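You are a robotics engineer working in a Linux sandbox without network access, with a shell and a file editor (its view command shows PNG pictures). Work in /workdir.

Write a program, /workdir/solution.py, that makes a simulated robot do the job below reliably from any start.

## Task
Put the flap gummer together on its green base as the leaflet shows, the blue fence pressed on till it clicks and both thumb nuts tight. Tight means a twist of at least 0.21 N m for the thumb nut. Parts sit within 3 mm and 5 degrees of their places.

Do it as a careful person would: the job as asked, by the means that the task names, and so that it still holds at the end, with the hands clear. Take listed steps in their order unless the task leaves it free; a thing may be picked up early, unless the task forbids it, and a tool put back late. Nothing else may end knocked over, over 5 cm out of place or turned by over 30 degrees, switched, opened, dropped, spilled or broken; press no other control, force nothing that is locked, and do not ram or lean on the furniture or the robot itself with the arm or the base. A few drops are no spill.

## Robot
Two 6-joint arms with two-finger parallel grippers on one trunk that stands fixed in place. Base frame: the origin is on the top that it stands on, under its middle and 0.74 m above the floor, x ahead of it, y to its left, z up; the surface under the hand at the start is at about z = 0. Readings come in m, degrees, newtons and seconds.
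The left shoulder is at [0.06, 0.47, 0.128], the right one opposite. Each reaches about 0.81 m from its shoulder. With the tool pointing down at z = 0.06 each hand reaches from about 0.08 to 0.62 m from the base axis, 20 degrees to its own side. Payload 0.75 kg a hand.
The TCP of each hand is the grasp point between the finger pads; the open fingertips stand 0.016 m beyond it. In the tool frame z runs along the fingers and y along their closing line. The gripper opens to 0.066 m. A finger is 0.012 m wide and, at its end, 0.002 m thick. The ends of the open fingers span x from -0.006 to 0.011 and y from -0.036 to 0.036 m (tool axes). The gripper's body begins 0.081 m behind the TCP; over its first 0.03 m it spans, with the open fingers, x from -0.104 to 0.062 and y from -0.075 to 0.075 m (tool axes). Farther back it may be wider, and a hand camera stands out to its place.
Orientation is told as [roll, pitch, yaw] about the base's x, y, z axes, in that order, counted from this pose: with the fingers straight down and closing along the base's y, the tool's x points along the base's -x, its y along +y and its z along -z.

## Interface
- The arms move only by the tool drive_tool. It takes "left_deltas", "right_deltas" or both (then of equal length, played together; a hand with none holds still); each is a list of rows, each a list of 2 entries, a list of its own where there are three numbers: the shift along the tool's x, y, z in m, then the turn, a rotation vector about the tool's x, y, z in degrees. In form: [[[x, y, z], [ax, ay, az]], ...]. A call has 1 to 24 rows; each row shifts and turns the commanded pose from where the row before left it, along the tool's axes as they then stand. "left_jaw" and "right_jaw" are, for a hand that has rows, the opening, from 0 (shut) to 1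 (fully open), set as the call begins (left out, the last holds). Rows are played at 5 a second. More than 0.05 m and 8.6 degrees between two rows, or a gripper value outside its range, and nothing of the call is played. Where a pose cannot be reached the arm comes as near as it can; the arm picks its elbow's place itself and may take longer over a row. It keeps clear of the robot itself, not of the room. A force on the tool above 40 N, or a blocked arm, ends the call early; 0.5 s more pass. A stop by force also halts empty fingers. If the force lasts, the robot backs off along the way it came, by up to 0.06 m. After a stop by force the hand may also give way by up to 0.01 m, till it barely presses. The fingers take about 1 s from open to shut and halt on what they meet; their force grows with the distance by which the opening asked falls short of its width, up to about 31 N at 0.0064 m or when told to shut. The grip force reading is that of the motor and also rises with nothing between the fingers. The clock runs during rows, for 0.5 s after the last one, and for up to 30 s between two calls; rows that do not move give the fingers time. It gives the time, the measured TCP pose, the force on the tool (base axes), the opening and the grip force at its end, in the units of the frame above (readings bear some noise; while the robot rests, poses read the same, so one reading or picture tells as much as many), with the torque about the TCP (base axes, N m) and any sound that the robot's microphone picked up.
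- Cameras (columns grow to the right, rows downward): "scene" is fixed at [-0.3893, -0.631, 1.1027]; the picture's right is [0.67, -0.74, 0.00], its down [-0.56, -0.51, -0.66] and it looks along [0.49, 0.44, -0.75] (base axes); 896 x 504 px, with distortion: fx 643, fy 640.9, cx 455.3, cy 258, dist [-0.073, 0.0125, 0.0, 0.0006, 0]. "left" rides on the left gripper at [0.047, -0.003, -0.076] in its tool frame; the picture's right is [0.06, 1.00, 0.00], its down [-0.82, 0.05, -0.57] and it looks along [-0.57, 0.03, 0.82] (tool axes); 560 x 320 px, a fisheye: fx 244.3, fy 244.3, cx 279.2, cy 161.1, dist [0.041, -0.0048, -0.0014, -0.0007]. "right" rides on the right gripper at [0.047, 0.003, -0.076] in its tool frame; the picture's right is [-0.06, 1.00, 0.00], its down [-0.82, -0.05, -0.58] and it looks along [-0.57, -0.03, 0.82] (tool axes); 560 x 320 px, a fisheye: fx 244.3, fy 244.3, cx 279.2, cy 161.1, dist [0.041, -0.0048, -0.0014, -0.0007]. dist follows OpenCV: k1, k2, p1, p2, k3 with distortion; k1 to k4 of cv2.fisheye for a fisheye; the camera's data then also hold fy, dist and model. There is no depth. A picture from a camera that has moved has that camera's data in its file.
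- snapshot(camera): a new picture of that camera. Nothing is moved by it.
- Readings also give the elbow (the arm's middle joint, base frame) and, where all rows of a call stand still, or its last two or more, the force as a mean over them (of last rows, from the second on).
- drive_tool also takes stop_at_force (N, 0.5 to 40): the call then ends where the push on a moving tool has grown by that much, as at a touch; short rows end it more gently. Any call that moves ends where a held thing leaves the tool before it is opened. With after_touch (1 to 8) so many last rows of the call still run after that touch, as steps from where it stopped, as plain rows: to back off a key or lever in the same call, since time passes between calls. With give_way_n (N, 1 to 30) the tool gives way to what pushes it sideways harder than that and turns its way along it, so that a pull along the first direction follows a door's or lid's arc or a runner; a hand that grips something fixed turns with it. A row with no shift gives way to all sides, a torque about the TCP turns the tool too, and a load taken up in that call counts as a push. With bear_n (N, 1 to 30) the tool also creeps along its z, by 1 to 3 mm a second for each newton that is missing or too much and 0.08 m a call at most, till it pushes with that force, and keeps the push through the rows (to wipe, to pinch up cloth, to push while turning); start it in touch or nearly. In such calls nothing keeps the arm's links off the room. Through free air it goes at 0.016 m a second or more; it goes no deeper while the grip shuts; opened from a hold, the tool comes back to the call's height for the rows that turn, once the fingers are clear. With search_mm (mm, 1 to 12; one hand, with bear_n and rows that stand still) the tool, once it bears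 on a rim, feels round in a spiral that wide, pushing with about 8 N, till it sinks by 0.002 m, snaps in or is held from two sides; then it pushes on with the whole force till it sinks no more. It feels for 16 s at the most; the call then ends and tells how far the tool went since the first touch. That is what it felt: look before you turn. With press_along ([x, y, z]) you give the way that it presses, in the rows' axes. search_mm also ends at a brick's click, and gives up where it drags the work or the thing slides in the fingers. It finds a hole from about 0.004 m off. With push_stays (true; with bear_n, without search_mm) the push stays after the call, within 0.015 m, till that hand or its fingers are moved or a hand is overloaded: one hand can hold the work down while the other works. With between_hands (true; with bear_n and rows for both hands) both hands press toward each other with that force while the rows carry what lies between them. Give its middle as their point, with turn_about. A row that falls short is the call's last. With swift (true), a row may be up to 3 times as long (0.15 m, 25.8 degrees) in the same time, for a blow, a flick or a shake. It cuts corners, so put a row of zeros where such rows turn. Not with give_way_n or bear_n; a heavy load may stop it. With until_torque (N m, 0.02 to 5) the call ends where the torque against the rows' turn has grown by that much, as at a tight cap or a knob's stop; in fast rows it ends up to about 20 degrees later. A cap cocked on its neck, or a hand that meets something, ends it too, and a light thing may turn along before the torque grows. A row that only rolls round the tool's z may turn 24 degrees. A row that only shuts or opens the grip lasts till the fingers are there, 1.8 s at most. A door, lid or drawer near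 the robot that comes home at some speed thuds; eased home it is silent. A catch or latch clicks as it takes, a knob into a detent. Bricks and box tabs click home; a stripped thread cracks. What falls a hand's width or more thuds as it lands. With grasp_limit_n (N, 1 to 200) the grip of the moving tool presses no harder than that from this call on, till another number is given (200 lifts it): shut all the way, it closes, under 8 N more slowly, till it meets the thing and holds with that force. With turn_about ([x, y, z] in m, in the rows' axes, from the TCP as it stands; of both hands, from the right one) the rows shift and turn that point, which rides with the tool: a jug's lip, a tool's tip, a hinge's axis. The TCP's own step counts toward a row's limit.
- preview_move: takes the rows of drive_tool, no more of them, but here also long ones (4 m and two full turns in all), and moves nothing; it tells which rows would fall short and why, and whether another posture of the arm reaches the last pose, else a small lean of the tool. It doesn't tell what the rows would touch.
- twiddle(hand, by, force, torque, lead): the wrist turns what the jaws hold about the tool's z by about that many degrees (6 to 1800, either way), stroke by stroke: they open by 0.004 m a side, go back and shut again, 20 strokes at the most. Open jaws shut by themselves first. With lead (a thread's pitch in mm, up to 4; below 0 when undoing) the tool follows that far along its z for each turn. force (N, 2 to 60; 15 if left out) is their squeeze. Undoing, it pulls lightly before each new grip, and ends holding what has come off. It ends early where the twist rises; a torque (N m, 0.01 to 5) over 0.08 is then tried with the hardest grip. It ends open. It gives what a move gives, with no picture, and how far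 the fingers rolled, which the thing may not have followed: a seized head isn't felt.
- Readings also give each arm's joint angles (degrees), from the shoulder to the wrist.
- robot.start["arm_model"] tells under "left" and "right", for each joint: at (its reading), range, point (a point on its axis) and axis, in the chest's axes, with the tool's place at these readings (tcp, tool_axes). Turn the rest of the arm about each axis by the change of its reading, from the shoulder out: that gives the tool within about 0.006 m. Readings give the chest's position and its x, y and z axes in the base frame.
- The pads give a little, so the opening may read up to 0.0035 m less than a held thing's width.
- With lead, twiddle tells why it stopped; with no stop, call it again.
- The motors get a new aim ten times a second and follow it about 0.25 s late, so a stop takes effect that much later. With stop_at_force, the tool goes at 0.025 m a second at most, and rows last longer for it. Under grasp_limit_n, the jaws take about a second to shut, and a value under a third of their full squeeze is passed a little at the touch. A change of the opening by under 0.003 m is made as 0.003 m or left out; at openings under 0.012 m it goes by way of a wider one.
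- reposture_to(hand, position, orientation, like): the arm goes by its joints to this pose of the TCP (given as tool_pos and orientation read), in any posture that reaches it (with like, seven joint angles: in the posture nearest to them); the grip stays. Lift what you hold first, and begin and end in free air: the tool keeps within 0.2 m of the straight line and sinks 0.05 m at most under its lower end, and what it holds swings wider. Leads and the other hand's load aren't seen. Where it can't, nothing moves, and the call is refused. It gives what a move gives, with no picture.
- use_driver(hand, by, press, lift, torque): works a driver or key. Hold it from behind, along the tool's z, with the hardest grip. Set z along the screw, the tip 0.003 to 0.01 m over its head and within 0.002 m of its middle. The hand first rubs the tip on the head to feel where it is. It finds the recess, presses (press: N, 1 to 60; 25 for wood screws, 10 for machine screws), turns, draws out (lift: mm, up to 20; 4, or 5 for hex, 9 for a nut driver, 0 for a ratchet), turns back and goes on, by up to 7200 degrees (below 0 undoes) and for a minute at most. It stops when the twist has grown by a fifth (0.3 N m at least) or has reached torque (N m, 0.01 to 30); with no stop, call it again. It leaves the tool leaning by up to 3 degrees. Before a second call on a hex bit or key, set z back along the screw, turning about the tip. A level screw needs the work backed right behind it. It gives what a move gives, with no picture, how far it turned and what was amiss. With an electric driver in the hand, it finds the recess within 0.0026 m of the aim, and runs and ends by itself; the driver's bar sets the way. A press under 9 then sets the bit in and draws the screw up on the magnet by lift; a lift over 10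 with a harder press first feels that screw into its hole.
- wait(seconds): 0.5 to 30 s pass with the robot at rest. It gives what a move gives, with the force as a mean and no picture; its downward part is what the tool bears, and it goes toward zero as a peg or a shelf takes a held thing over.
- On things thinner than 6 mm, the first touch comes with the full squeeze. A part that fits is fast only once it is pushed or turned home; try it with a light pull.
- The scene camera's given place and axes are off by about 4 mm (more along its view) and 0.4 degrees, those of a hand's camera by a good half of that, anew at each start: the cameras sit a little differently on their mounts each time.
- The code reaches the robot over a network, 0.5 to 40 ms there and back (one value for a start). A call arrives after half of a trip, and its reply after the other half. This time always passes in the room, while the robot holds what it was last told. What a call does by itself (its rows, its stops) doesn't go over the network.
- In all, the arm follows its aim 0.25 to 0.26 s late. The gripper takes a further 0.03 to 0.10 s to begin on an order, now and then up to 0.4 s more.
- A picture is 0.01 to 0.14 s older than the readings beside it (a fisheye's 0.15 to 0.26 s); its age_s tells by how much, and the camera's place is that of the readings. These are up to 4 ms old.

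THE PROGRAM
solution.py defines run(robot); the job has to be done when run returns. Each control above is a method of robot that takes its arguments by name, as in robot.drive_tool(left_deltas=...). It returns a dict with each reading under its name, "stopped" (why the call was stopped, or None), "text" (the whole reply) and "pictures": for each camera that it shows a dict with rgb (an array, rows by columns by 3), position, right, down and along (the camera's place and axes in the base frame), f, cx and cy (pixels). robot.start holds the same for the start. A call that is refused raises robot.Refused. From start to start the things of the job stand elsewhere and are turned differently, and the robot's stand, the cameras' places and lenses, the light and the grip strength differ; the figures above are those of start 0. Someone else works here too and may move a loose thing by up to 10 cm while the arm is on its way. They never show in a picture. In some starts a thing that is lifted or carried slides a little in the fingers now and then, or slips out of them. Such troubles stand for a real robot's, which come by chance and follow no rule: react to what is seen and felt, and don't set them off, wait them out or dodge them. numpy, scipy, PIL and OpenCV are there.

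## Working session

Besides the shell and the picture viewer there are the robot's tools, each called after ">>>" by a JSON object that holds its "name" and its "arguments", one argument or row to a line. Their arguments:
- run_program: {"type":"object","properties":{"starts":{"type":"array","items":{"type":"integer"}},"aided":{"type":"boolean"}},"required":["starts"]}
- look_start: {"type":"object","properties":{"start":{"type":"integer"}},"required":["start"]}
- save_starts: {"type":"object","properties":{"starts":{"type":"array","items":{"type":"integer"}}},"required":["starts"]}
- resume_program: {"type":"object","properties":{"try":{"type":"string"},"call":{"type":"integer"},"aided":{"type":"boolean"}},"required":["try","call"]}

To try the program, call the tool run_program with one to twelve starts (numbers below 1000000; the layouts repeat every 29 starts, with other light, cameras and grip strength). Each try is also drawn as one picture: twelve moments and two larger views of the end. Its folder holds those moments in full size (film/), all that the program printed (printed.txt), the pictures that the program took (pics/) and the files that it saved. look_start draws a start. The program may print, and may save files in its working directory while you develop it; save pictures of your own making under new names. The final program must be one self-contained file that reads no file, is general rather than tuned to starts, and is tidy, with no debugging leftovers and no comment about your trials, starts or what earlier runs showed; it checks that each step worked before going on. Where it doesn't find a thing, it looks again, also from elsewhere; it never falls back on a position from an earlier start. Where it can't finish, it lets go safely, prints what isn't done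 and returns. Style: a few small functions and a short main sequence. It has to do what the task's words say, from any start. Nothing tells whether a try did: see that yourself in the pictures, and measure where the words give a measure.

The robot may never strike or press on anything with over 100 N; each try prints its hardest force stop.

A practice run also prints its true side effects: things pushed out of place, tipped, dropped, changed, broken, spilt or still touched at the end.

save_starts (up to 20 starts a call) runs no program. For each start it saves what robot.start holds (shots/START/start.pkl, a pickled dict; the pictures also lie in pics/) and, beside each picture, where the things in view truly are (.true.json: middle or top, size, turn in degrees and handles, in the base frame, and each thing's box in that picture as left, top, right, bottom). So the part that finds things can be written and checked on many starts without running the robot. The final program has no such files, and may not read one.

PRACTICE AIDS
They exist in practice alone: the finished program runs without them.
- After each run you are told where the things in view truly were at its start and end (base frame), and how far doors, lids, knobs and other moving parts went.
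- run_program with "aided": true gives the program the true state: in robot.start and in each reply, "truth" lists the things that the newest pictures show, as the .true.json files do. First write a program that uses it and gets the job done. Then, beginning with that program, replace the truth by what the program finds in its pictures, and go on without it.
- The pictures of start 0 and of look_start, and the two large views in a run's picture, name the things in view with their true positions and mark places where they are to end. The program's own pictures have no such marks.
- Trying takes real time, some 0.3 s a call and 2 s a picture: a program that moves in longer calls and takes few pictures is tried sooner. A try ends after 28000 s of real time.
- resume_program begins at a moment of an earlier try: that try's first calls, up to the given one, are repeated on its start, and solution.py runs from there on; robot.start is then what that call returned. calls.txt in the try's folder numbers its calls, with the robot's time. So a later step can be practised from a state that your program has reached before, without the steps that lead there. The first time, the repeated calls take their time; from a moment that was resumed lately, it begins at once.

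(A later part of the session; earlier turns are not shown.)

```bash
cd /workdir && cat src/h_handling.py
```

```text
# ---------------------------------------------------------------- handling

def holds(arm):
    return arm.part is not None and -5 * MM < arm.width - arm.span < 3 * MM


def pinched(held, grip):
    """The pose in the hand nearest to held that the fingers allow: they centre a part and turn it square to them."""
    return step(vector(held @ grip) * [1, 0, 1, 0, 1, 0]) @ inv(grip)


def follow(bench, arm, part, planned, fitter):
    """Look at a lying part and bring its pose up to date. A poor fit will do if it only bears out the last one."""
    kind, view, around = part.kind, arm.look(), bench.bodies(part.middle, part)
    for slide in (3, 8):
        fit = fitter(view, kind, part.pose, around, slide, slide, 0.7 + 2 * kind.rolls)
        say('   follow %.2f %.2f %d' % (fit.share, fit.colour, fit.count), inv(part.pose) @ fit.pose)  # dev
        shows = fit.share > 0.35 if alike(part.pose, fit.pose, 3, 4) else fit.share > 0.55 and fit.colour > 0.2
        if shows and fit.count > 20 and fit.ends > 0.12:
            part.pose = level(kind, fit.pose)
            if alike(planned, part.pose, 16, 10):
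                return
            raise Trouble(f'the {kind.name} has been moved')
    bench.forget(part)
    raise arm.setback(f'the {kind.name} is not where it was')


def check_attitude(bench, view, part):
    """See from close by which way up a part lies."""
    fits = {kind: recognise(bench, view, kind, part.pose, part) for kind in part.kind.upright.attitudes}
    kind = max(fits, key=lambda kind: fits[kind].quality + 0.1 * (kind is part.kind))
    say('   attitudes', [round(float(fit.quality), 2) for fit in fits.values()])  # dev
    if kind is not part.kind:
        bench.parts[bench.parts.index(part)] = Part(kind, level(kind, fits[kind].pose))
        raise Trouble(f'the {kind.name} lies another way up')


def lift(bench, arm):
    """Raise the hand till it is free, with its part drawn out from behind any leaflet and off any post."""
    rise = LIFT
    if arm.part:
        dots = apply(arm.tool @ arm.held, arm.part.shape.dots)
        for leaflet in bench.room.leaflets:
            behind, along, _ = apply(inv(leaflet.pose), dots).T
            overlap = np.max((STAND.high[1] + 0.025 - abs(along)) * (behind > 5 * MM))
            if overlap > 0.015:
                say('   from behind the leaflet', overlap)  # dev
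                out = raised(arm.tool, 0.015)
                arm.glide(out, learn=False)
                arm.glide(pose(leaflet.pose[:3, 1] * np.sign(along.mean()) * overlap) @ out, learn=False)
        if clearance(dots[None], 0, [Thing(POSTS, bench.base)])[0] < 0:
            rise = max(POSTS.high[2] + 0.015 - dots[:, 2].min(), LIFT)
    arm.glide(raised(arm.tool, rise), pace=12 * MM, learn=False, hold=1)


def pick(bench, move):
    arm, part, kind = move.arm, move.part, move.part.kind
    planned, turn, arm.grip, arm.span = part.pose, kind.turns[move.turn], kind.grips[move.grip], kind.widths[move.grip]
    bench.travel(arm, arm.inverse(raised(part.pose @ turn @ arm.grip, LIFT)), jaw=opening(arm.span))
    if part.stray:
        check_attitude(bench, arm.look(), part)
    follow(bench, arm, part, planned, fit_either_way)
    way = arm.inverse(np.array([raised(part.pose @ turn @ arm.grip, height) for height in (0, LIFT)]))
    if arm.clearance(way, arm.width, bench.room.things).min() < -5 * MM:
        raise Trouble(f'there is no room to take the {kind.name} that way')
    for height in (24 * MM, 5 * MM):
        arm.glide(raised(part.pose @ turn @ arm.grip, height), pace=7 * MM, hold=1)
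        follow(bench, arm, part, planned, fit_part)
    grasp = part.pose @ turn @ arm.grip
    upright = inv(grasp) @ flat(*grasp[:3, 3])
    arm.trim(grasp @ upright, upright, 1.2 * MM)
    for _ in range(3):
        if abs(arm.tool[2, 3] - grasp[2, 3]) > 1.2 * MM:
            arm.dip(arm.tool[2, 3] - grasp[2, 3], learn=True)
    say('   grasp miss', inv(arm.tool) @ grasp)  # dev
    arm.play(hold=2, jaw=0)
    arm.part, arm.held = part, pinched(inv(arm.tool) @ part.pose @ turn, arm.grip)
    say('   width %.1f' % (arm.width / MM), arm.held @ arm.grip)  # dev
    if not holds(arm):
        raise arm.setback(f'the fingers missed the {kind.name}')
    lift(bench, arm)
    check_hold(bench, arm, arm.look(), 1.5)


def check_hold(bench, arm, view, doubt=0.6):
    """See how the part sits in the fingers; it may have slid."""
    if not holds(arm):
        raise Trouble(f'the {arm.part.kind.name} has slipped out')
    held = pinched(arm.held, arm.grip)
    body, around = [(arm.part.shape, arm.tool @ held)], bench.bodies(arm.tool[:3, 3])
    fit = fit_pose(view, body, seen_from(held, spread([doubt, 0.3, doubt], [0.3, doubt, 0.3])), around, coarse=False)
    say('   held %.2f %d' % (fit.share, fit.count), inv(arm.tool) @ fit.pose @ arm.grip)  # dev
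    if fit.share < 0.75:
        wide = fit_pose(view, body, seen_from(held, spread([4, 0.4, 4], [0.4, 6, 0.4])), around)
        if wide.share > max(fit.share + 0.2, 0.55) and wide.count > 1.3 * fit.count:
            say('   held WIDE %.2f %d' % (wide.share, wide.count), inv(arm.tool) @ wide.pose @ arm.grip)  # dev
            fit = wide
    arm.held = inv(arm.tool) @ fit.pose


def withdraw(arm, opening, rise):
    """Open the fingers and draw them straight up."""
    start = arm.tool
    arm.play(hold=2, jaw=opening)
    say('   opened', inv(start) @ arm.tool, arm.reply[arm.side + '_grasp_force'])  # dev
    arm.glide(raised(start, 0.02), pace=5 * MM, learn=False)
    arm.glide(raised(start, rise), pace=15 * MM, learn=False, hold=1)


def release(arm, rise):
    """Ease off, let go and draw back. Gives the part."""
    arm.steer([arm.q])
    part, arm.part = arm.part, None
    part.pose = level(part.kind, arm.tool @ arm.held)
    withdraw(arm, arm.span + (6 if part.kind.rolls else 9) * MM, rise)
    return part


def height(arm, goal):
    """How high the held part is over a goal."""
    return (arm.tool @ arm.held - goal)[2, 3]


def lower(arm, goal, force):
    """Take the held part straight down toward a goal, till it bears on something."""
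    aim = height(arm, goal)
    while arm.push < force and aim > -10 * MM:
        aim = max(aim - 12 * MM, min(aim - 2.5 * MM, -1 * MM))
        arm.glide(raised(goal @ inv(arm.held), aim), pace=4.5 * MM, learn=False)
        say('   lowered %.0f' % (aim / MM), inv(goal) @ arm.tool @ arm.held, brief(arm.reply, arm.side))  # dev


def put_down(bench, arm, goal):
    bench.travel(arm, arm.inverse(raised(goal @ inv(arm.held), LIFT)))
    check_hold(bench, arm, arm.look())
    arm.glide(raised(goal @ inv(arm.held), 10 * MM))
    lower(arm, raised(goal, 1.5 * MM), 5)
    part = release(arm, LIFT)
    if part.kind in TIPPED:
        bench.forget(part)


def rake(bench, move):
    """Set the fingertips down behind a part and push it along; it has to be looked for afterwards."""
    arm, part, shift = move.arm, move.part, move.goal @ inv(move.part.pose)
    bench.travel(arm, arm.inverse(raised(move.rake, LIFT)), jaw=0.7 * part.kind.face[1])
    arm.glide(raised(move.rake, 12 * MM), hold=1)
    arm.held = inv(move.rake) @ part.pose
    lower(arm, part.pose, 4)
    start = raised(arm.tool, 2 * MM)
    say('   rake from', inv(move.rake) @ arm.tool, brief(arm.reply, arm.side))  # dev
    part.pose = move.goal
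    bench.forget(part)
    arm.glide(start, learn=False)
    arm.glide(shift @ start, pace=5 * MM, learn=False)
    say('   raked', inv(shift @ start) @ arm.tool, brief(arm.reply, arm.side))  # dev
    arm.glide(pose(-8 * MM * unit(shift[:3, 3])) @ raised(arm.tool, 5 * MM), learn=False)
    lift(bench, arm)


def view_of_base(bench, arm, view, base, around):
    fit = fit_base(bench, view, base, seen_from(inv(arm.tool) @ base, spread(2, 0.25)), around)
    say('   base %.2f %d' % (fit.share, fit.count), inv(base) @ fit.pose)  # dev
    return fit


def sight(bench, arm, base):
    """See the held part and the base in one picture. Gives the base's pose as seen from there."""
    view = arm.look()
    check_hold(bench, arm, view)
    fit = view_of_base(bench, arm, view, base, [(arm.part.shape, arm.tool @ arm.held)])
    if fit.share < 0.45:
        raise arm.setback('the base does not show as it should')
    return fit.pose


def line_up(bench, arm, entry, base):
    """Bring the held part just over the pose entry on the base; gives the base's pose as seen from there."""
    above = 5 * MM
    for _ in range(5):
        base = sight(bench, arm, base)
        miss = vector(inv(base @ entry) @ arm.tool @ arm.held)
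        say('  over entry', step(miss))  # dev
        if 1.5 * MM < miss[2] < 9 * MM and norm(miss[:2]) < 4 * MM and norm(miss[3:5]) < 1.6 * DEG:
            break
        above += 3 * MM * (miss[2] < 1.5 * MM)
        arm.glide(raised(base @ entry @ inv(arm.held), max(above, 0.15 * miss[2])), pace=6 * MM, hold=1)
    arm.trim(base @ entry, arm.held, 0.9 * MM)
    return base


def slide_home(arm, goal):
    """Slide the held part down its guides, feeling for the way where it catches. Gives whether it got there."""
    felt = 0
    for catches in range(7):
        lower(arm, goal, 7)
        if norm((arm.tool @ arm.held - goal)[:2, 3]) > (3 if arm.part.kind is NUT else 7) * MM:
            raise arm.setback(f'the {arm.part.kind.name} has slid off its guides')
        if height(arm, goal) < (1.3, 2.0, 3.0)[min(felt, 2)] * MM:
            return True
        felt += height(arm, goal) < 4 * MM
        if catches % 3 < 2:
            arm.bear(6, 4, search_mm=3 + catches % 3)
        else:
            aside = flat(yaw=2.4 * catches)[:3, 0] * 1.5 * MM
            arm.glide(pose(aside) @ raised(goal @ inv(arm.held), height(arm, goal) + 4 * MM), learn=False)
            arm.dip(7 * MM)
        say('  caught', catches, inv(goal) @ arm.tool @ arm.held, brief(arm.reply, arm.side))  # dev
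    return False


def click_home(arm, goal):
    """Push the fence down its pins till it clicks; where the board tips outward under it, push back. Gives whether it did."""
    arm.sounds.clear()
    back = 0
    for depth in np.arange(0, 19, 2.5) * MM:
        _, aside, above = (inv(goal) @ arm.tool @ arm.held)[:3, 3]
        if arm.heard('snap') or arm.push > (19 if above < 3.5 * MM else 6) or abs(aside) > 4 * MM:
            break
        back = np.clip(back + aside + 0.3 * MM, 0.7 * MM, 3 * MM)
        arm.glide(goal @ flat(0, -back, -depth) @ inv(arm.held), pace=0.03, learn=False, hold=1)
        say('   pushed %.0f' % (depth / MM), inv(goal) @ arm.tool @ arm.held, brief(arm.reply, arm.side))  # dev
    arm.steer([arm.q], hold=1)
    return arm.heard('snap')


def engage(bench, arm, seat, place):
    """Set the held part on its guides and slide it down them. Gives the base's pose as last seen."""
    base, entry = bench.base, raised(place, seat.entry)
    for _ in range(3):
        base = line_up(bench, arm, entry, base)
        arm.dip(height(arm, base @ entry) + min(6 * MM, seat.entry - seat.stop))
        say('  dipped', inv(base @ entry) @ arm.tool @ arm.held, brief(arm.reply, arm.side))  # dev
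        if (click_home if seat.kind is FENCE else slide_home)(arm, base @ seat.aim @ place):
            return base
        arm.glide(raised(base @ entry @ inv(arm.held), 20 * MM), pace=5 * MM, learn=False, hold=1)
    raise arm.setback(f'the {seat.kind.name} does not go onto its guides')


def centre(bench, arm, seat, base):
    """Shift a seated roller along its bearings till its collars are out of the way of what goes on top."""
    arm.steer([arm.q], hold=1)
    base = sight(bench, arm, base)
    say('  centre from', inv(base @ seat.pose) @ arm.tool @ arm.held)  # dev
    arm.trim(base @ seat.pose, arm.held, 0.5 * MM)
    say('  centred', inv(base @ seat.pose) @ arm.tool @ arm.held)  # dev


def inspect(bench, arm, part, seat):
    """Look at a part that was let go on its seat, and bring its pose up to date. Gives whether it sits right."""
    view, place = arm.look(), raised(seat.pose, seat.stop * (seat.kind is NUT))
    base = view_of_base(bench, arm, view, bench.base, [(part.shape, bench.base @ place)])
    fit = fit_part(view, part.kind, base.pose @ place, bench.built(base.pose), 2, 2, 2)
    miss = vector(inv(base.pose @ place) @ fit.pose)
    say('  check base %.2f part %.2f %.2f %d' % (base.share, fit.share, fit.colour, fit.count), step(miss))  # dev
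    if fit.share > 0.5:
        part.pose = bench.base @ inv(base.pose) @ fit.pose
    if base.share > 0.7:
        arm.note(view, base)
        bench.base = calibrate(bench.arms, bench.base)
    down = miss[2] < (1.2 if part.kind is PAN else 3) * MM and abs(miss[4]) < 3.5 * DEG
    return fit.share * fit.colour ** 0.5 > 0.3 and norm(miss[:2]) < 2.4 * MM and down


def insert(bench, move):
    arm, seat = move.arm, move.seat
    bench.travel(arm, arm.inverse(raised(move.goal @ inv(arm.held), seat.hover)))
    base = engage(bench, arm, seat, inv(bench.base) @ move.goal)
    if seat.kind.rolls:
        centre(bench, arm, seat, base)
    release(arm, seat.hover)
    for _ in range(3):
        if inspect(bench, arm, move.part, seat):
            move.part.seat = seat
            return
        arm.glide(raised(arm.tool, 0.02), hold=1, jaw=0.066)
    raise Trouble(f'the {seat.kind.name} does not sit right')


def fill(bench, seat):
    """Carry the next part on the way to filling a seat. Gives whether it is filled."""
    for kind, near in [*bench.lost.items(), (seat.kind, bench.base[:3, 3])]:
        if missing(bench, kind) and (kind in bench.lost or not bench.loose(kind)):
            search(bench, kind, near)
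            bench.lost.pop(kind, None)
    move = next_move(bench, seat)
    if move.part is None:
        bench.forget(bench.loose(seat.kind)[0])
        raise Trouble(f'no hand can take the {seat.kind.name}')
    say(f'MOVE {move.part.kind.name}{"*" * (move.part.kind in TIPPED)} {move.arm.side} score {move.score:.1f} {"seat" if move.seat else "relay" if move.rake is None else "rake"} grip', (move.part.kind.grips[move.grip] if move.rake is None else inv(move.part.pose) @ move.rake) @ DOWN, 'from', move.part.pose, 'to', move.goal)  # dev
    if move.rake is not None:
        rake(bench, move)
    elif move.seat:
        pick(bench, move)
        insert(bench, move)
    else:
        pick(bench, move)
        put_down(bench, move.arm, move.goal)
    return bench.filled(seat)


# ---------------------------------------------------------------- thumb nuts

STROKE = 140 * DEG
ROUND_NUT = NUT.widths[0] + 12 * MM


def take_nut(bench, arm, seat, rise, heights=(0,)):
    """Bring the open fingers round a nut on its stud, by way of some heights, and shut them. Gives how high it stands."""
    for above in heights:
        view = arm.look()
        base = view_of_base(bench, arm, view, bench.base, []).pose
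        fit = fit_pose(view, [(NUT.shape, base @ raised(seat.pose, rise))], spread([0.6, 0.6, 3], 0.3), bench.built(base, seat))
        rise = (inv(base @ seat.pose) @ fit.pose)[2, 3]
        aim = raised(flat(*fit.pose[:3, 3], heading(arm.tool @ DOWN)), above + 0.5 * MM) @ NUT.grips[0]
        say('   nut %.2f' % fit.share, inv(base @ seat.pose) @ fit.pose, 'aim', inv(arm.tool) @ aim)  # dev
        if fit.share < 0.4:
            raise Trouble('the thumb nut does not show on its stud')
        if norm(aim[:3, 3] - arm.tool[:3, 3]) > 1.6 * MM:
            arm.glide(aim, pace=6 * MM, hold=1)
    arm.play(hold=1, jaw=0)
    if abs(arm.width - NUT.widths[0]) > 5 * MM:
        raise Trouble('the fingers missed the thumb nut')
    return rise


def pull_up(arm, idle):
    """Turn the nut on in small steps while it takes more twist, which counts beyond the wrist's friction idle.

    Gives whether it resists, and whether it is tight. Fingers that slip on it creep round it, and can do no more.
    """
    start, twists, most = arm.tool[:2, 3], [0], 0
    for steps in range(12):
        arm.roll(arm.command[5] + 4 * DEG, 5)
        twists.append(arm.twist - idle)
        most, slipping = max(most, np.mean(twists[-2:])), norm(arm.tool[:2, 3] - start) > 3 * MM
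        if most > 0.33 or slipping or (steps > 3 and most < 0.1):
            break
    say('  twists', np.round(twists[1:], 2), 'idle %.2f' % idle, 'w', arm.width, 'slip' * bool(slipping), arm.reply[arm.side + '_grasp_force'])  # dev
    return most > 0.1, most > (0.25 if slipping else 0.33)


def run_down(bench, arm, seat, rise):
    """Spin a nut down its thread, stroke by stroke, till it bears."""
    for _ in range(12):
        snug = arm.roll(STROKE, 13, until_torque=0.12)
        say('  stroke', (arm.read[5] / DEG).round(), arm.twist, arm.width, bool(snug))  # dev
        if snug or arm.width < NUT.widths[0] - 3 * MM:
            break
        arm.play(hold=1, jaw=ROUND_NUT)
        arm.roll(-STROKE, 23)
        rise = take_nut(bench, arm, seat, rise)


def tighten(bench, seat):
    """Take hold of a nut on its stud and pull it up, or first run it down. Gives whether it is tight."""
    tools = bench.base @ seat.pose @ NUT.turns @ NUT.grips[0]
    arm = max(bench.arms, key=lambda arm: ease(arm, tools, LIFT, ROUND_NUT, bench.room.things).max())
    bench.travel(arm, np.r_[arm.inverse(raised(tools[0], 0.05))[:5], -STROKE - 20 * DEG], jaw=ROUND_NUT)
    say(f'MOVE tighten nut {arm.side} score 0 turn')  # dev
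    idle = []
    for angle in np.linspace(-STROKE - 15 * DEG, -STROKE, 4):
        arm.roll(angle, 6)
        idle.append(arm.twist)
    rise = take_nut(bench, arm, seat, seat.stop / 2, (0.018, 0, 0))
    snug, tight = pull_up(arm, np.mean(idle))
    if not snug:
        run_down(bench, arm, seat, rise)
    withdraw(arm, ROUND_NUT, LIFT)
    if tight and rise > 3.5 * MM:
        raise Trouble('the thumb nut is stuck short of the tie bar')
    return tight


# ---------------------------------------------------------------- the job

def recover(bench):
    """After some trouble: raise the hands, and lay down what is still held."""
    for arm in bench.arms:
        if arm.part and not holds(arm):
            arm.part.pose = arm.tool @ arm.held
            bench.forget(arm.part)
            arm.part = None
        if not arm.part:
            arm.play(hold=2, jaw=max(arm.width + 8 * MM, 0.03))
        if arm.tool[2, 3] < 0.19:
            try:
                lift(bench, arm)
            except Trouble:
                arm.steer(np.linspace(arm.q, arm.haven, 9)[1:])
        if arm.part:
            things = bench.obstacles()
            spots, scores = free_spots(bench, arm.part.kind, things, True)
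            scores = scores + ease(arm, spots @ inv(arm.held), LIFT, opening(arm.span), things)
            put_down(bench, arm, spots[scores.argmax()])


def insist(bench, work, seat):
    """Repeat some work on a seat till it is done, recovering from each trouble."""
    checkpoint(bench, seat, work)  # dev
    troubles, calm = 0, True
    for _ in range(14):
        try:
            if not calm:
                recover(bench)
            calm = True
            if work(bench, seat):
                return
        except Trouble as trouble:
            print(trouble)
            troubles, calm = troubles + 1, False
            if troubles == 6:
                break
    raise Trouble(f'giving up on the {seat.kind.name}')


def stand_back(bench):
    """Leave the hands empty and clear of the work."""
    for _ in range(3):
        try:
            recover(bench)
            for arm in bench.arms:
                bench.park(arm)
            return
        except Trouble as trouble:
            print(trouble)


def run(robot):
    bench = Bench(robot)
    steps = [*((fill, seat) for seat in LEAFLET), *((tighten, seat) for seat in LEAFLET if seat.kind is NUT)]
    try:
        find_base(bench)
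        survey(bench)
        say('base', bench.base)  # dev
        for arm in bench.arms: say('offsets', (arm.offsets / DEG).round(1))  # dev
        for part in bench.parts: say(part.kind.name, part.pose)  # dev
        while steps:
            insist(bench, *steps[0])
            steps.pop(0)
    except Trouble as trouble:
        print(f'{trouble}; not done:', ', '.join(f'{work.__name__} {seat.kind.name}' for work, seat in steps))
    stand_back(bench)
```

```bash
cd /workdir && cat src/a_geometry.py src/b_parts.py
```

```text
from contextlib import suppress
from functools import cached_property, lru_cache

import cv2
import numpy as np
from scipy.optimize import least_squares
from scipy.sparse.csgraph import dijkstra
from scipy.spatial.transform import Rotation

MM = 1e-3
DEG = np.pi / 180
UP = np.array([0.0, 0.0, 1.0])
DOWN = np.diag([-1.0, 1.0, -1.0, 1.0])
inv = np.linalg.inv
norm = np.linalg.norm


class Trouble(Exception):
    """Something did not go as it should."""


# ---------------------------------------------------------------- poses

def pose(shift=(0, 0, 0), turn=(0, 0, 0)):
    """A 4 x 4 pose from a shift and a rotation vector."""
    T = np.eye(4)
    T[:3, :3] = cv2.Rodrigues(np.array(turn, float))[0]
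    T[:3, 3] = shift
    return T


def flat(x=0.0, y=0.0, z=0.0, yaw=0.0):
    return pose((x, y, z), (0, 0, yaw))


def tilted(roll=0.0, lean=0.0):
    return pose(turn=(roll * DEG, lean * DEG, 0))


def raised(T, height):
    return flat(z=height) @ T


def step(d):
    return pose(d[:3], d[3:])


def vector(T):
    """Shift and rotation vector of a pose, as six numbers."""
    return np.concatenate([T[..., :3, 3], Rotation.from_matrix(T[..., :3, :3]).as_rotvec()], -1)


def apply(T, points):
    return points @ T[:3, :3].T + T[:3, 3]


def unit(v):
    return v / np.maximum(norm(v, axis=-1, keepdims=True), 1e-12)


def heading(T):
    return np.arctan2(T[1, 0], T[0, 0])


def alike(A, B, shift, turn):
    """Whether two poses agree, as seen from above, to so many mm and degrees."""
    return norm(A[:2, 3] - B[:2, 3]) < shift * MM and np.cos(heading(A) - heading(B)) > np.cos(turn * DEG)


# ---------------------------------------------------------------- shapes

def box(x0, x1, y0, y1, z0, z1, colour):
    ring = np.array([[x0, y0], [x1, y0], [x1, y1], [x0, y1]], float)
    return np.c_[ring, [z0] * 4], np.c_[ring, [z1] * 4], colour


def slab(length, width, z0, z1, colour):
    return box(-length / 2, length / 2, -width / 2, width / 2, z0, z1, colour)


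def rod(x, y, z0, z1, r, colour, r1=None):
    """An upright cylinder or cone."""
    a = np.linspace(0, 2 * np.pi, 24 if r > 6 else 16, endpoint=False)
    ring = np.c_[np.cos(a), np.sin(a)] * (1 + 3.3 / len(a) ** 2)
    return np.c_[ring * r + [x, y], a * 0 + z0], np.c_[ring * (r1 or r) + [x, y], a * 0 + z1], colour


def drum(x0, x1, r, colour):
    """A cylinder that lies along x."""
    low, high, _ = rod(0, 0, x0, x1, r, colour)
    return low[:, [2, 0, 1]], high[:, [2, 0, 1]], colour


def holes(x, z, r):
    """Two holes through a part of height z, at x and -x."""
    return [rod(at, 0, -0.05, z + 0.05, r, 'hole') for at in {x, -x}]


class Shape:
    """Convex solids, each given in mm by two rings of corners and a colour. Unless faceted, only its outline shows."""

    def __init__(self, *solids, faceted=True):
        self.solids, self.faceted = solids, faceted
        normals, offsets, ends, sides, self.first, owner = [], [], [], [], [], []
        for index, (low, high, _) in enumerate(solids):
            low, high = np.array(low) * MM, np.array(high) * MM
            n, k = len(low), len(owner)
            i = np.arange(n)
            j = np.roll(i, -1)
            caps = [np.cross(r - r[0], r[j] - r[0]).sum(0) for r in (low, high)]
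            facing = unit(np.vstack([np.cross(high[j] - low, high - low[j]), caps]))
            middles = np.vstack([(low + high + low[j] + high[j]) / 4, low.mean(0), high.mean(0)])
            facing *= np.sign(((middles - middles[-2:].mean(0)) * facing).sum(1))[:, None]
            normals.append(facing)
            offsets.append((middles * facing).sum(1))
            ends.append(np.stack([np.vstack([low, high, low]), np.vstack([low[j], high[j], high])], 1))
            sides.append(k + np.c_[np.r_[i, i, i], np.r_[i * 0 + n, i * 0 + n + 1, np.roll(i, 1)]])
            self.first.append(k)
            owner += [index] * (n + 2)
        self.normals, self.offsets = np.vstack(normals), np.concatenate(offsets)
        self.ends, self.sides, self.owner = np.vstack(ends), np.vstack(sides), np.array(owner)
        self.colours = [solid[2] for solid in solids]
        self.bores = np.array(self.colours) == 'hole'
        self.crease = self.normals[self.sides].prod(1).sum(1) < 0.8
        self.low, self.high = self.ends.min((0, 1)), self.ends.max((0, 1))
        corners = [np.vstack(solid[:2]) * MM for solid in solids if solid[2] != 'hole']
        self.boxes = np.array([[c.min(0), c.max(0)] for c in corners])

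    def cast(self, eye, rays, pierced):
        """Distance along each ray to the shape (inf for a miss), and the face that it meets. Pierced, its holes are open."""
        depth, face = np.full(len(rays), np.inf), np.zeros(len(rays), int)
        rays = np.where(abs(rays) < 1e-9, 1e-9, rays)
        bounds = (np.array([self.low, self.high]) - eye)[:, None] / rays
        near = np.flatnonzero(bounds.min(0).max(1) < bounds.max(0).min(1))
        slope = (rays[near] @ self.normals.T).astype(np.float32) + np.float32(1e-12)
        t = (self.offsets - self.normals @ eye).astype(np.float32) / slope
        entering = np.where(slope < 0, t, -np.inf)
        enter = np.maximum.reduceat(entering, self.first, axis=1)
        leave = np.minimum.reduceat(np.where(slope > 0, t, np.inf), self.first, axis=1)
        enter[(enter > leave) | (enter < 0)] = np.inf
        first = enter.argmin(1)[:, None]
        out = np.take_along_axis(leave, first, 1)
        wall = np.where((enter < out) & (leave > out), out, np.inf).min(1)
        depth[near] = np.where(self.bores[first[:, 0]] & pierced, wall, enter.min(1))
        face[near] = np.where(self.owner == first, entering, -np.inf).argmax(1)
        return depth, face

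    def outline(self, eye):
        """Numbers of the edges that can show from this eye: creases and silhouettes."""
        front = (self.normals @ eye > self.offsets)[self.sides]
        bore = self.bores[self.owner[self.sides[:, 0]]]
        return np.flatnonzero((self.crease & (front.any(1) | bore)) | ((front[:, 0] != front[:, 1]) & ~bore))

    def resting(self, R):
        """The pose in which the shape, turned by R, lies on the table about the origin, and the shape as it lies so."""
        corners = apply(R, self.ends[:, 0])
        T = pose((corners.min(0) + corners.max(0) * [1, 1, 0]) / [-2, -2, -1]) @ R
        solids = [(*(apply(T, np.array(ring) * MM) / MM for ring in rings), colour) for *rings, colour in self.solids]
        return T, Shape(*solids, faceted=self.faceted)

    def slanted(self, R):
        """The pose of the shape when it is tipped by R about an edge of its foot."""
        foot = np.where(R[2, :3] < 0, self.high, self.low) * [1, 1, 0]
        return pose(foot) @ R @ pose(-foot)

    @cached_property
    def dots(self):
        """Points that fill the shape's boxes."""
        grids = [np.meshgrid(*(np.linspace(a, b, int((b - a) / 0.02) + 2) for a, b in zip(*ends))) for ends in self.boxes]
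        return np.vstack([np.stack(grid, -1).reshape(-1, 3) for grid in grids])


class Thing:
    """A shape at a place, to be given a berth of pad."""

    def __init__(self, shape, T, pad=0.0):
        self.shape, self.pose, self.pad = shape, T, pad


def clearance(balls, radii, things, most=0.04):
    """The least gap between each set of balls and some things."""
    points, radii = balls.reshape(-1, 3).astype(np.float32), np.broadcast_to(radii, balls.shape[:-1]).ravel()
    gap = np.full(len(points), most)
    for thing in things:
        shape, local = thing.shape, apply(inv(thing.pose).astype(np.float32), points)
        x, y, z = np.maximum(np.float32(shape.low) - local, local - np.float32(shape.high)).T
        near = np.flatnonzero(np.maximum(np.maximum(x, y), z) < radii + thing.pad + gap)
        out = np.maximum(shape.boxes[:, 0] - local[near, None], local[near, None] - shape.boxes[:, 1])
        distance = (norm(np.maximum(out, 0), axis=-1) + np.minimum(out.max(-1), 0)).min(1)
        gap[near] = np.minimum(gap[near], distance - radii[near] - thing.pad)
    return gap.reshape(balls.shape[:-1]).min(-1)


# ---------------------------------------------------------------- the kit

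# Red, green and blue against the table; how far an edge can be relied on; how much hue and brightness vary.
COLOURS = {
    'table': (1.0, 1.0, 1.0, 1.0, 0.02, 0.5), 'hole': (0.22, 0.21, 0.21, 0.9, 0.1, 1.0),
    'green': (0.34, 0.46, 0.48, 1.0, 0.045, 0.6), 'white': (1.12, 1.15, 1.24, 0.35, 0.022, 0.35),
    'black': (0.32, 0.34, 0.39, 1.0, 0.05, 0.7), 'blue': (0.4, 0.58, 1.0, 1.0, 0.12, 0.9),
    'brass': (0.95, 0.77, 0.33, 1.0, 0.11, 0.9), 'red': (0.88, 0.37, 0.36, 1.0, 0.08, 0.7),
    'brown': (0.75, 0.55, 0.41, 1.0, 0.04, 0.5), 'grey': (0.7, 0.76, 0.89, 0.9, 0.028, 0.45),
    'alloy': (1.13, 1.19, 1.35, 0.5, 0.028, 0.45), 'steel': (0.9, 0.93, 1.0, 0.2, 0.1, 1.0),
    'wood': (1.0, 0.82, 0.68, 0.9, 0.04, 0.5), 'finger': (0.24, 0.24, 0.27, 0.99, 0.1, 1.0),
}
SHADED_TABLE = (0.82, 0.82, 0.82, 1.0)
BOTH = (1, -1)
LEANS = (0, *(s * lean for lean in (6, 13, 20, 27, 34, 41, 48, 54) for s in BOTH))


def finger_shape(width):
    solids = []
    for s in BOTH:
        y = s * (width / 2 / MM + np.array([0, 0.8, 4.2, 26.9, 6.1, 24.2]))
        solids.append(([(8.3, y[0], 16), (8.3, y[1], 16), (-1.6, y[1], 16), (-1.6, y[0], 16)],
                       [(20.7, y[2], -45), (20.7, y[3], -45), (-19, y[3], -45), (-19, y[2], -45)], 'finger'))
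        low, high, _ = drum(y[4], y[5], 9.75, 'finger')
        solids.append((*(ring[:, [1, 0, 2]] + [18.2, 0, -51.2] for ring in (low, high)), 'finger'))
        solids.append(box(-21, 22, y[2] + s, y[5], -80, -45, 'finger'))
    return Shape(*solids, faceted=False)


def pin(x, y, z0, z1):
    return rod(x, y, z0, z1 - 2, 4, 'steel'), rod(x, y, z1 - 2, z1, 4, 'steel', 2.5)


def base_shape():
    solids = [slab(174.7, 198.4, 0, 12, 'green')]
    for s in BOTH:
        solids += [box(-12, 12, s * 98, s * 122, 0, 8, 'green'), box(-11.5, 11.5, s * 51.3, s * 54.3, 12, 16.5, 'green'),
                   *pin(19, s * 72, 12, 129), *pin(-19, s * 72, 12, 100)]
        for t in BOTH:
            solids += [rod(t * 60, s * 40, 12, 52, 7.8, 'green'), *pin(t * 60, s * 40, 52, 61),
                       box(t * 27.5, t * 30.5, s * 22, s * 40, 12, 16.5, 'green')]
    return Shape(*solids)


def pan_shape():
    corners = [(s * x, t * y) for s, t in ((1, 1), (-1, 1), (-1, -1), (1, -1))
               for x, y in ((50, 21.5), (48.7, 24.7), (45.5, 26))[::s * t]]
    return Shape((np.c_[corners, [0] * 12], np.c_[corners, [22] * 12], 'brass'), faceted=False)


def block_shape():
    cheeks = [box(s * 4.3, s * 28, -9, 9, 27.5, 36.5, 'white') for s in BOTH]
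    for _, top, _ in cheeks:
        top[[0, 3], 0] *= 1.55
    return Shape(slab(56, 18, 0, 27.5, 'white'), *cheeks, *holes(19, 36.5, 4.6))


def roller_shape(colour, radius, *more):
    axles = [drum(s * a, s * b, r, 'steel') for s in BOTH for a, b, r in ((40, 83, 4), (58.4, 61.6, 6.6))]
    return Shape(drum(-40, 40, radius, colour), *axles, *more, faceted=False)


def grip_pose(x, depth, across, roll, lean, yaw, off_axis=3):
    """The tool's pose on a part, with the fingertips reaching down to a height; in mm and degrees."""
    height = depth + 6 * np.cos(lean * DEG) + 5 * abs(np.sin(lean * DEG)) + 31 * abs(np.sin(roll * DEG))
    return (flat(x * MM, 0, height * MM, across * DEG) @ tilted(roll) @ tilted(lean=lean) @ flat(yaw=yaw * DEG)
            @ DOWN @ pose((-off_axis * MM, 0, -10 * MM)))


class Kind:
    """A kind of part, in mm. Its frame has x along it and lies in its underside; a roller's lies on its axis.

    face: length, width and height of what shows from above. holes: their distance from the middle.
    depth: how low the fingertips go. along: where they may, the best place first.
    ends: place, depth and width of grips along its length. symmetry: in how many turns it looks the same.
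    mark: the core of what tells one end from the other. steep: how far the hand best leans as it grips.
    """

    def __init__(self, name, count, shape, face, depth=0, along=(0,), ends=(), holes=None, symmetry=2, mark=None, steep=0):
        self.name, self.count, self.shape, self.holes, self.symmetry, self.mark = name, count, shape, holes, symmetry, mark
        self.face, self.colour, self.rise = np.array(face) * MM, shape.colours[0], max(-shape.boxes[0, 0, 2], 0)
        self.rolls, self.upright, self.attitudes = self.rise > MM, self, [self]
        width = 2 * (self.rise if self.rolls else shape.high[1]) / MM
        rolls = (0, -13, 13, -26, 26, -39, 39) if self.rolls else (0,)
        self.turns = np.array([tilted(roll) @ flat(yaw=2 * np.pi * k / symmetry) for roll in rolls for k in range(symmetry)])
        self.turn_merit = -(np.repeat(rolls, symmetry) / 20) ** 2
        places = [(x, low, 0, 0, width) for x, low in np.broadcast(along, depth)]
        places += [(x, low - 1.5, 0, roll, width) for x, low, *_ in places for roll in (-7.5, -4, 4, 7.5) if face[0] > 120]
        places += [(x, low, 90, 0, span) for x, low, span in ends]
        places += [(s * 72, -6, 0, 0, 8) for s in BOTH if self.rolls and not mark]
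        x, depth, across, roll, width, lean, yaw = np.array([(*at, lean, yaw) for at in places for lean in LEANS for yaw in (0, 180)]).T
        self.grips = np.array([grip_pose(*row, 3 if symmetry < 3 else 1) for row in zip(x, depth, across, roll, lean, yaw)])
        self.widths = width * MM
        self.merit = -np.where(across, 2 + abs(x) / 5, 0 if steep else (abs(x - along[0]) / 15) ** 1.5)
        self.merit -= ((abs(lean) - steep) / 13) ** 2 + abs(roll) + 10 * (self.rolls & (abs(x) > 40))
        self.seating = np.flatnonzero((across == 0) & (roll == 0) & (abs(x) < 35) & (abs(lean) <= (30 if symmetry < 3 else 0)))


class Tipped(Kind):
    """A kind as it may lie after a fall, turned by a roll and a lean; let go at one of the slants, it falls right or nearer to it."""

    def __init__(self, kind, turn, slants, *grips, **more):
        T, shape = kind.shape.resting(tilted(*turn))
        holes = kind.holes if T[2, 2] < -0.5 else None
        super().__init__(kind.name, kind.count, shape, abs(T[:3, :3]).round() @ kind.face / MM, *grips, holes=holes, **more)
        self.upright, self.rightings = kind, np.array([kind.shape.slanted(tilted(*slant)) @ inv(T) for slant in slants])
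        kind.attitudes.append(self)


WIDE = (0, -15, 15, -30, 30, -45, 45, -58, 58)
BASE = Kind('base', 1, base_shape(), (175, 198, 12))
POSTS = Shape(*(box(-24, 24, s * 66, s * 78, 0, 129, 'steel') for s in BOTH))
REST = Kind('roller rest', 1, Shape(slab(164, 120, 0, 6, 'wood'), *(box(s * 67, s * 77, -60, 60, 6, 34, 'wood') for s in BOTH)),
            (164, 120, 6))
PAN = Kind('paste pan', 1, pan_shape(), (100, 52, 14), 13, (0, -12, 12, -24, 24, -36, 36), [(49, 7, 2), (-49, 7, 2)])
BLOCK = Kind('bearing block', 4, block_shape(), (56, 18, 36.5), 25, (16, 11), [(0, 17, 56)], 19)
GUMMER = Kind('gumming roller', 1, roller_shape('brass', 18, drum(87, 100, 21, 'black')), (80, 36, 22), -3.5,
              (5, -8, 18, -20, 30), symmetry=1, mark=Shape(drum(92, 95, 13, 'black')))
RUBBER = Kind('rubber roller', 1, roller_shape('red', 18), (80, 36, 22), -7, WIDE[:5])
FEED = Kind('feed board', 1, Shape(slab(140, 48, 0, 10, 'brown'), *holes(40, 10, 4.5), *(rod(58, s * 13, 10, 20, 3, 'steel') for s in BOTH)),
            (140, 48, 10), 2, WIDE, holes=40, symmetry=1, mark=Shape(*(rod(58, s * 13, 13, 17, 1, 'steel') for s in BOTH)))
DELIVERY = Kind('delivery board', 1, Shape(slab(140, 48, 0, 10, 'grey'), *holes(40, 10, 4.5)), (140, 48, 10), 2, WIDE, holes=40)
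FENCE = Kind('paper fence', 1, Shape(slab(44, 14, 0, 16, 'blue'), *holes(13, 16, 3.4)), (44, 14, 16), 4, (0,), [(0, 4, 44)], 13)
CAP = Kind('bearing cap', 2, Shape(slab(56, 18, 0, 16, 'black'), *holes(19, 16, 4.6)), (56, 18, 16), 3.5, (14, 7), [(0, 3.5, 56)], 19)
BAR = Kind('tie bar', 1, Shape(slab(176, 24, 0, 10, 'alloy'), *holes(72, 10, 4.5)), (176, 24, 10), 2, WIDE, holes=72)
NUT = Kind('thumb nut', 2, Shape(rod(0, 0, 3.6, 15, 15.15, 'brass'), rod(0, 0, 0, 3.6, 8, 'brass'), *holes(0, 15, 4.15), faceted=False),
           (27, 27, 15), 3.5, holes=0, symmetry=12)
KINDS = (GUMMER, RUBBER, PAN, FEED, DELIVERY, BAR, BLOCK, CAP, FENCE, NUT, REST)
TIPPED = (
    Tipped(FEED, (0, 175.5), [(0, s * slant) for s in BOTH for slant in (50, 65)], (10, 2), (-52, 52), symmetry=1, steep=50),
    Tipped(BAR, (90, 0), [(50, 0)], 15, WIDE[:5]),
    Tipped(BLOCK, (90, 0), [(0, 0), (10, 0)], 3, ends=[(0, 3, 56)], symmetry=1, steep=45),
    Tipped(BLOCK, (0, 90), [(0, 0), (0, 15)], 25, symmetry=1, steep=45),
    Tipped(CAP, (90, 0), [(0, 0), (20, 0)], 3, ends=[(0, 3, 56)], steep=40),
    Tipped(FENCE, (90, 0), [(0, 0), (15, 0)], 2, ends=[(0, 2, 44)], steep=40),
)


class Seat:
    """A part's place on the base, in mm and degrees.

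    entry: how far above it the part first meets its guides. stop: where it stops by itself.
    aside: how far it is drawn along y as it goes down, to pass a roller's collar.
    shun: the arm that gives way outward as it pushes there, and so would tip the board.
    """

    def __init__(self, kind, x, y, z, yaw, entry, stop=0, aside=0, shun=None):
        self.kind, self.pose, self.entry, self.stop = kind, flat(x * MM, y * MM, z * MM, yaw * DEG), entry * MM, stop * MM
        self.aim, self.shun = flat(0, aside * MM, self.stop), shun
        self.hover = max(self.entry + 0.025, (0.145 if kind.rolls else 0.09) - z * MM)


LEAFLET = (
    Seat(PAN, 0, 0, 12, 90, 5),
    *(Seat(BLOCK, 0, s * 72, 12, 0, 117) for s in BOTH),
    Seat(GUMMER, 0, -0.4, 43.5, -90, 12),
    Seat(FEED, -60, 0, 52, 90, 9),
    Seat(DELIVERY, 60, 0, 52, 90, 9),
    Seat(FENCE, -60, 58, 62, 0, 10, 3, shun='right'),
    *(Seat(BLOCK, 0, s * 72, 48.5, 0, 80.5, aside=s * 3) for s in BOTH),
    Seat(RUBBER, 0, 0, 80, 90, 12),
    *(Seat(CAP, 0, s * 72, 85, 0, 44, aside=s * 2) for s in BOTH),
    Seat(BAR, 19, 0, 101, 90, 28),
    *(Seat(NUT, 19, s * 72, 111, 0, 18, 7) for s in BOTH),
)
```

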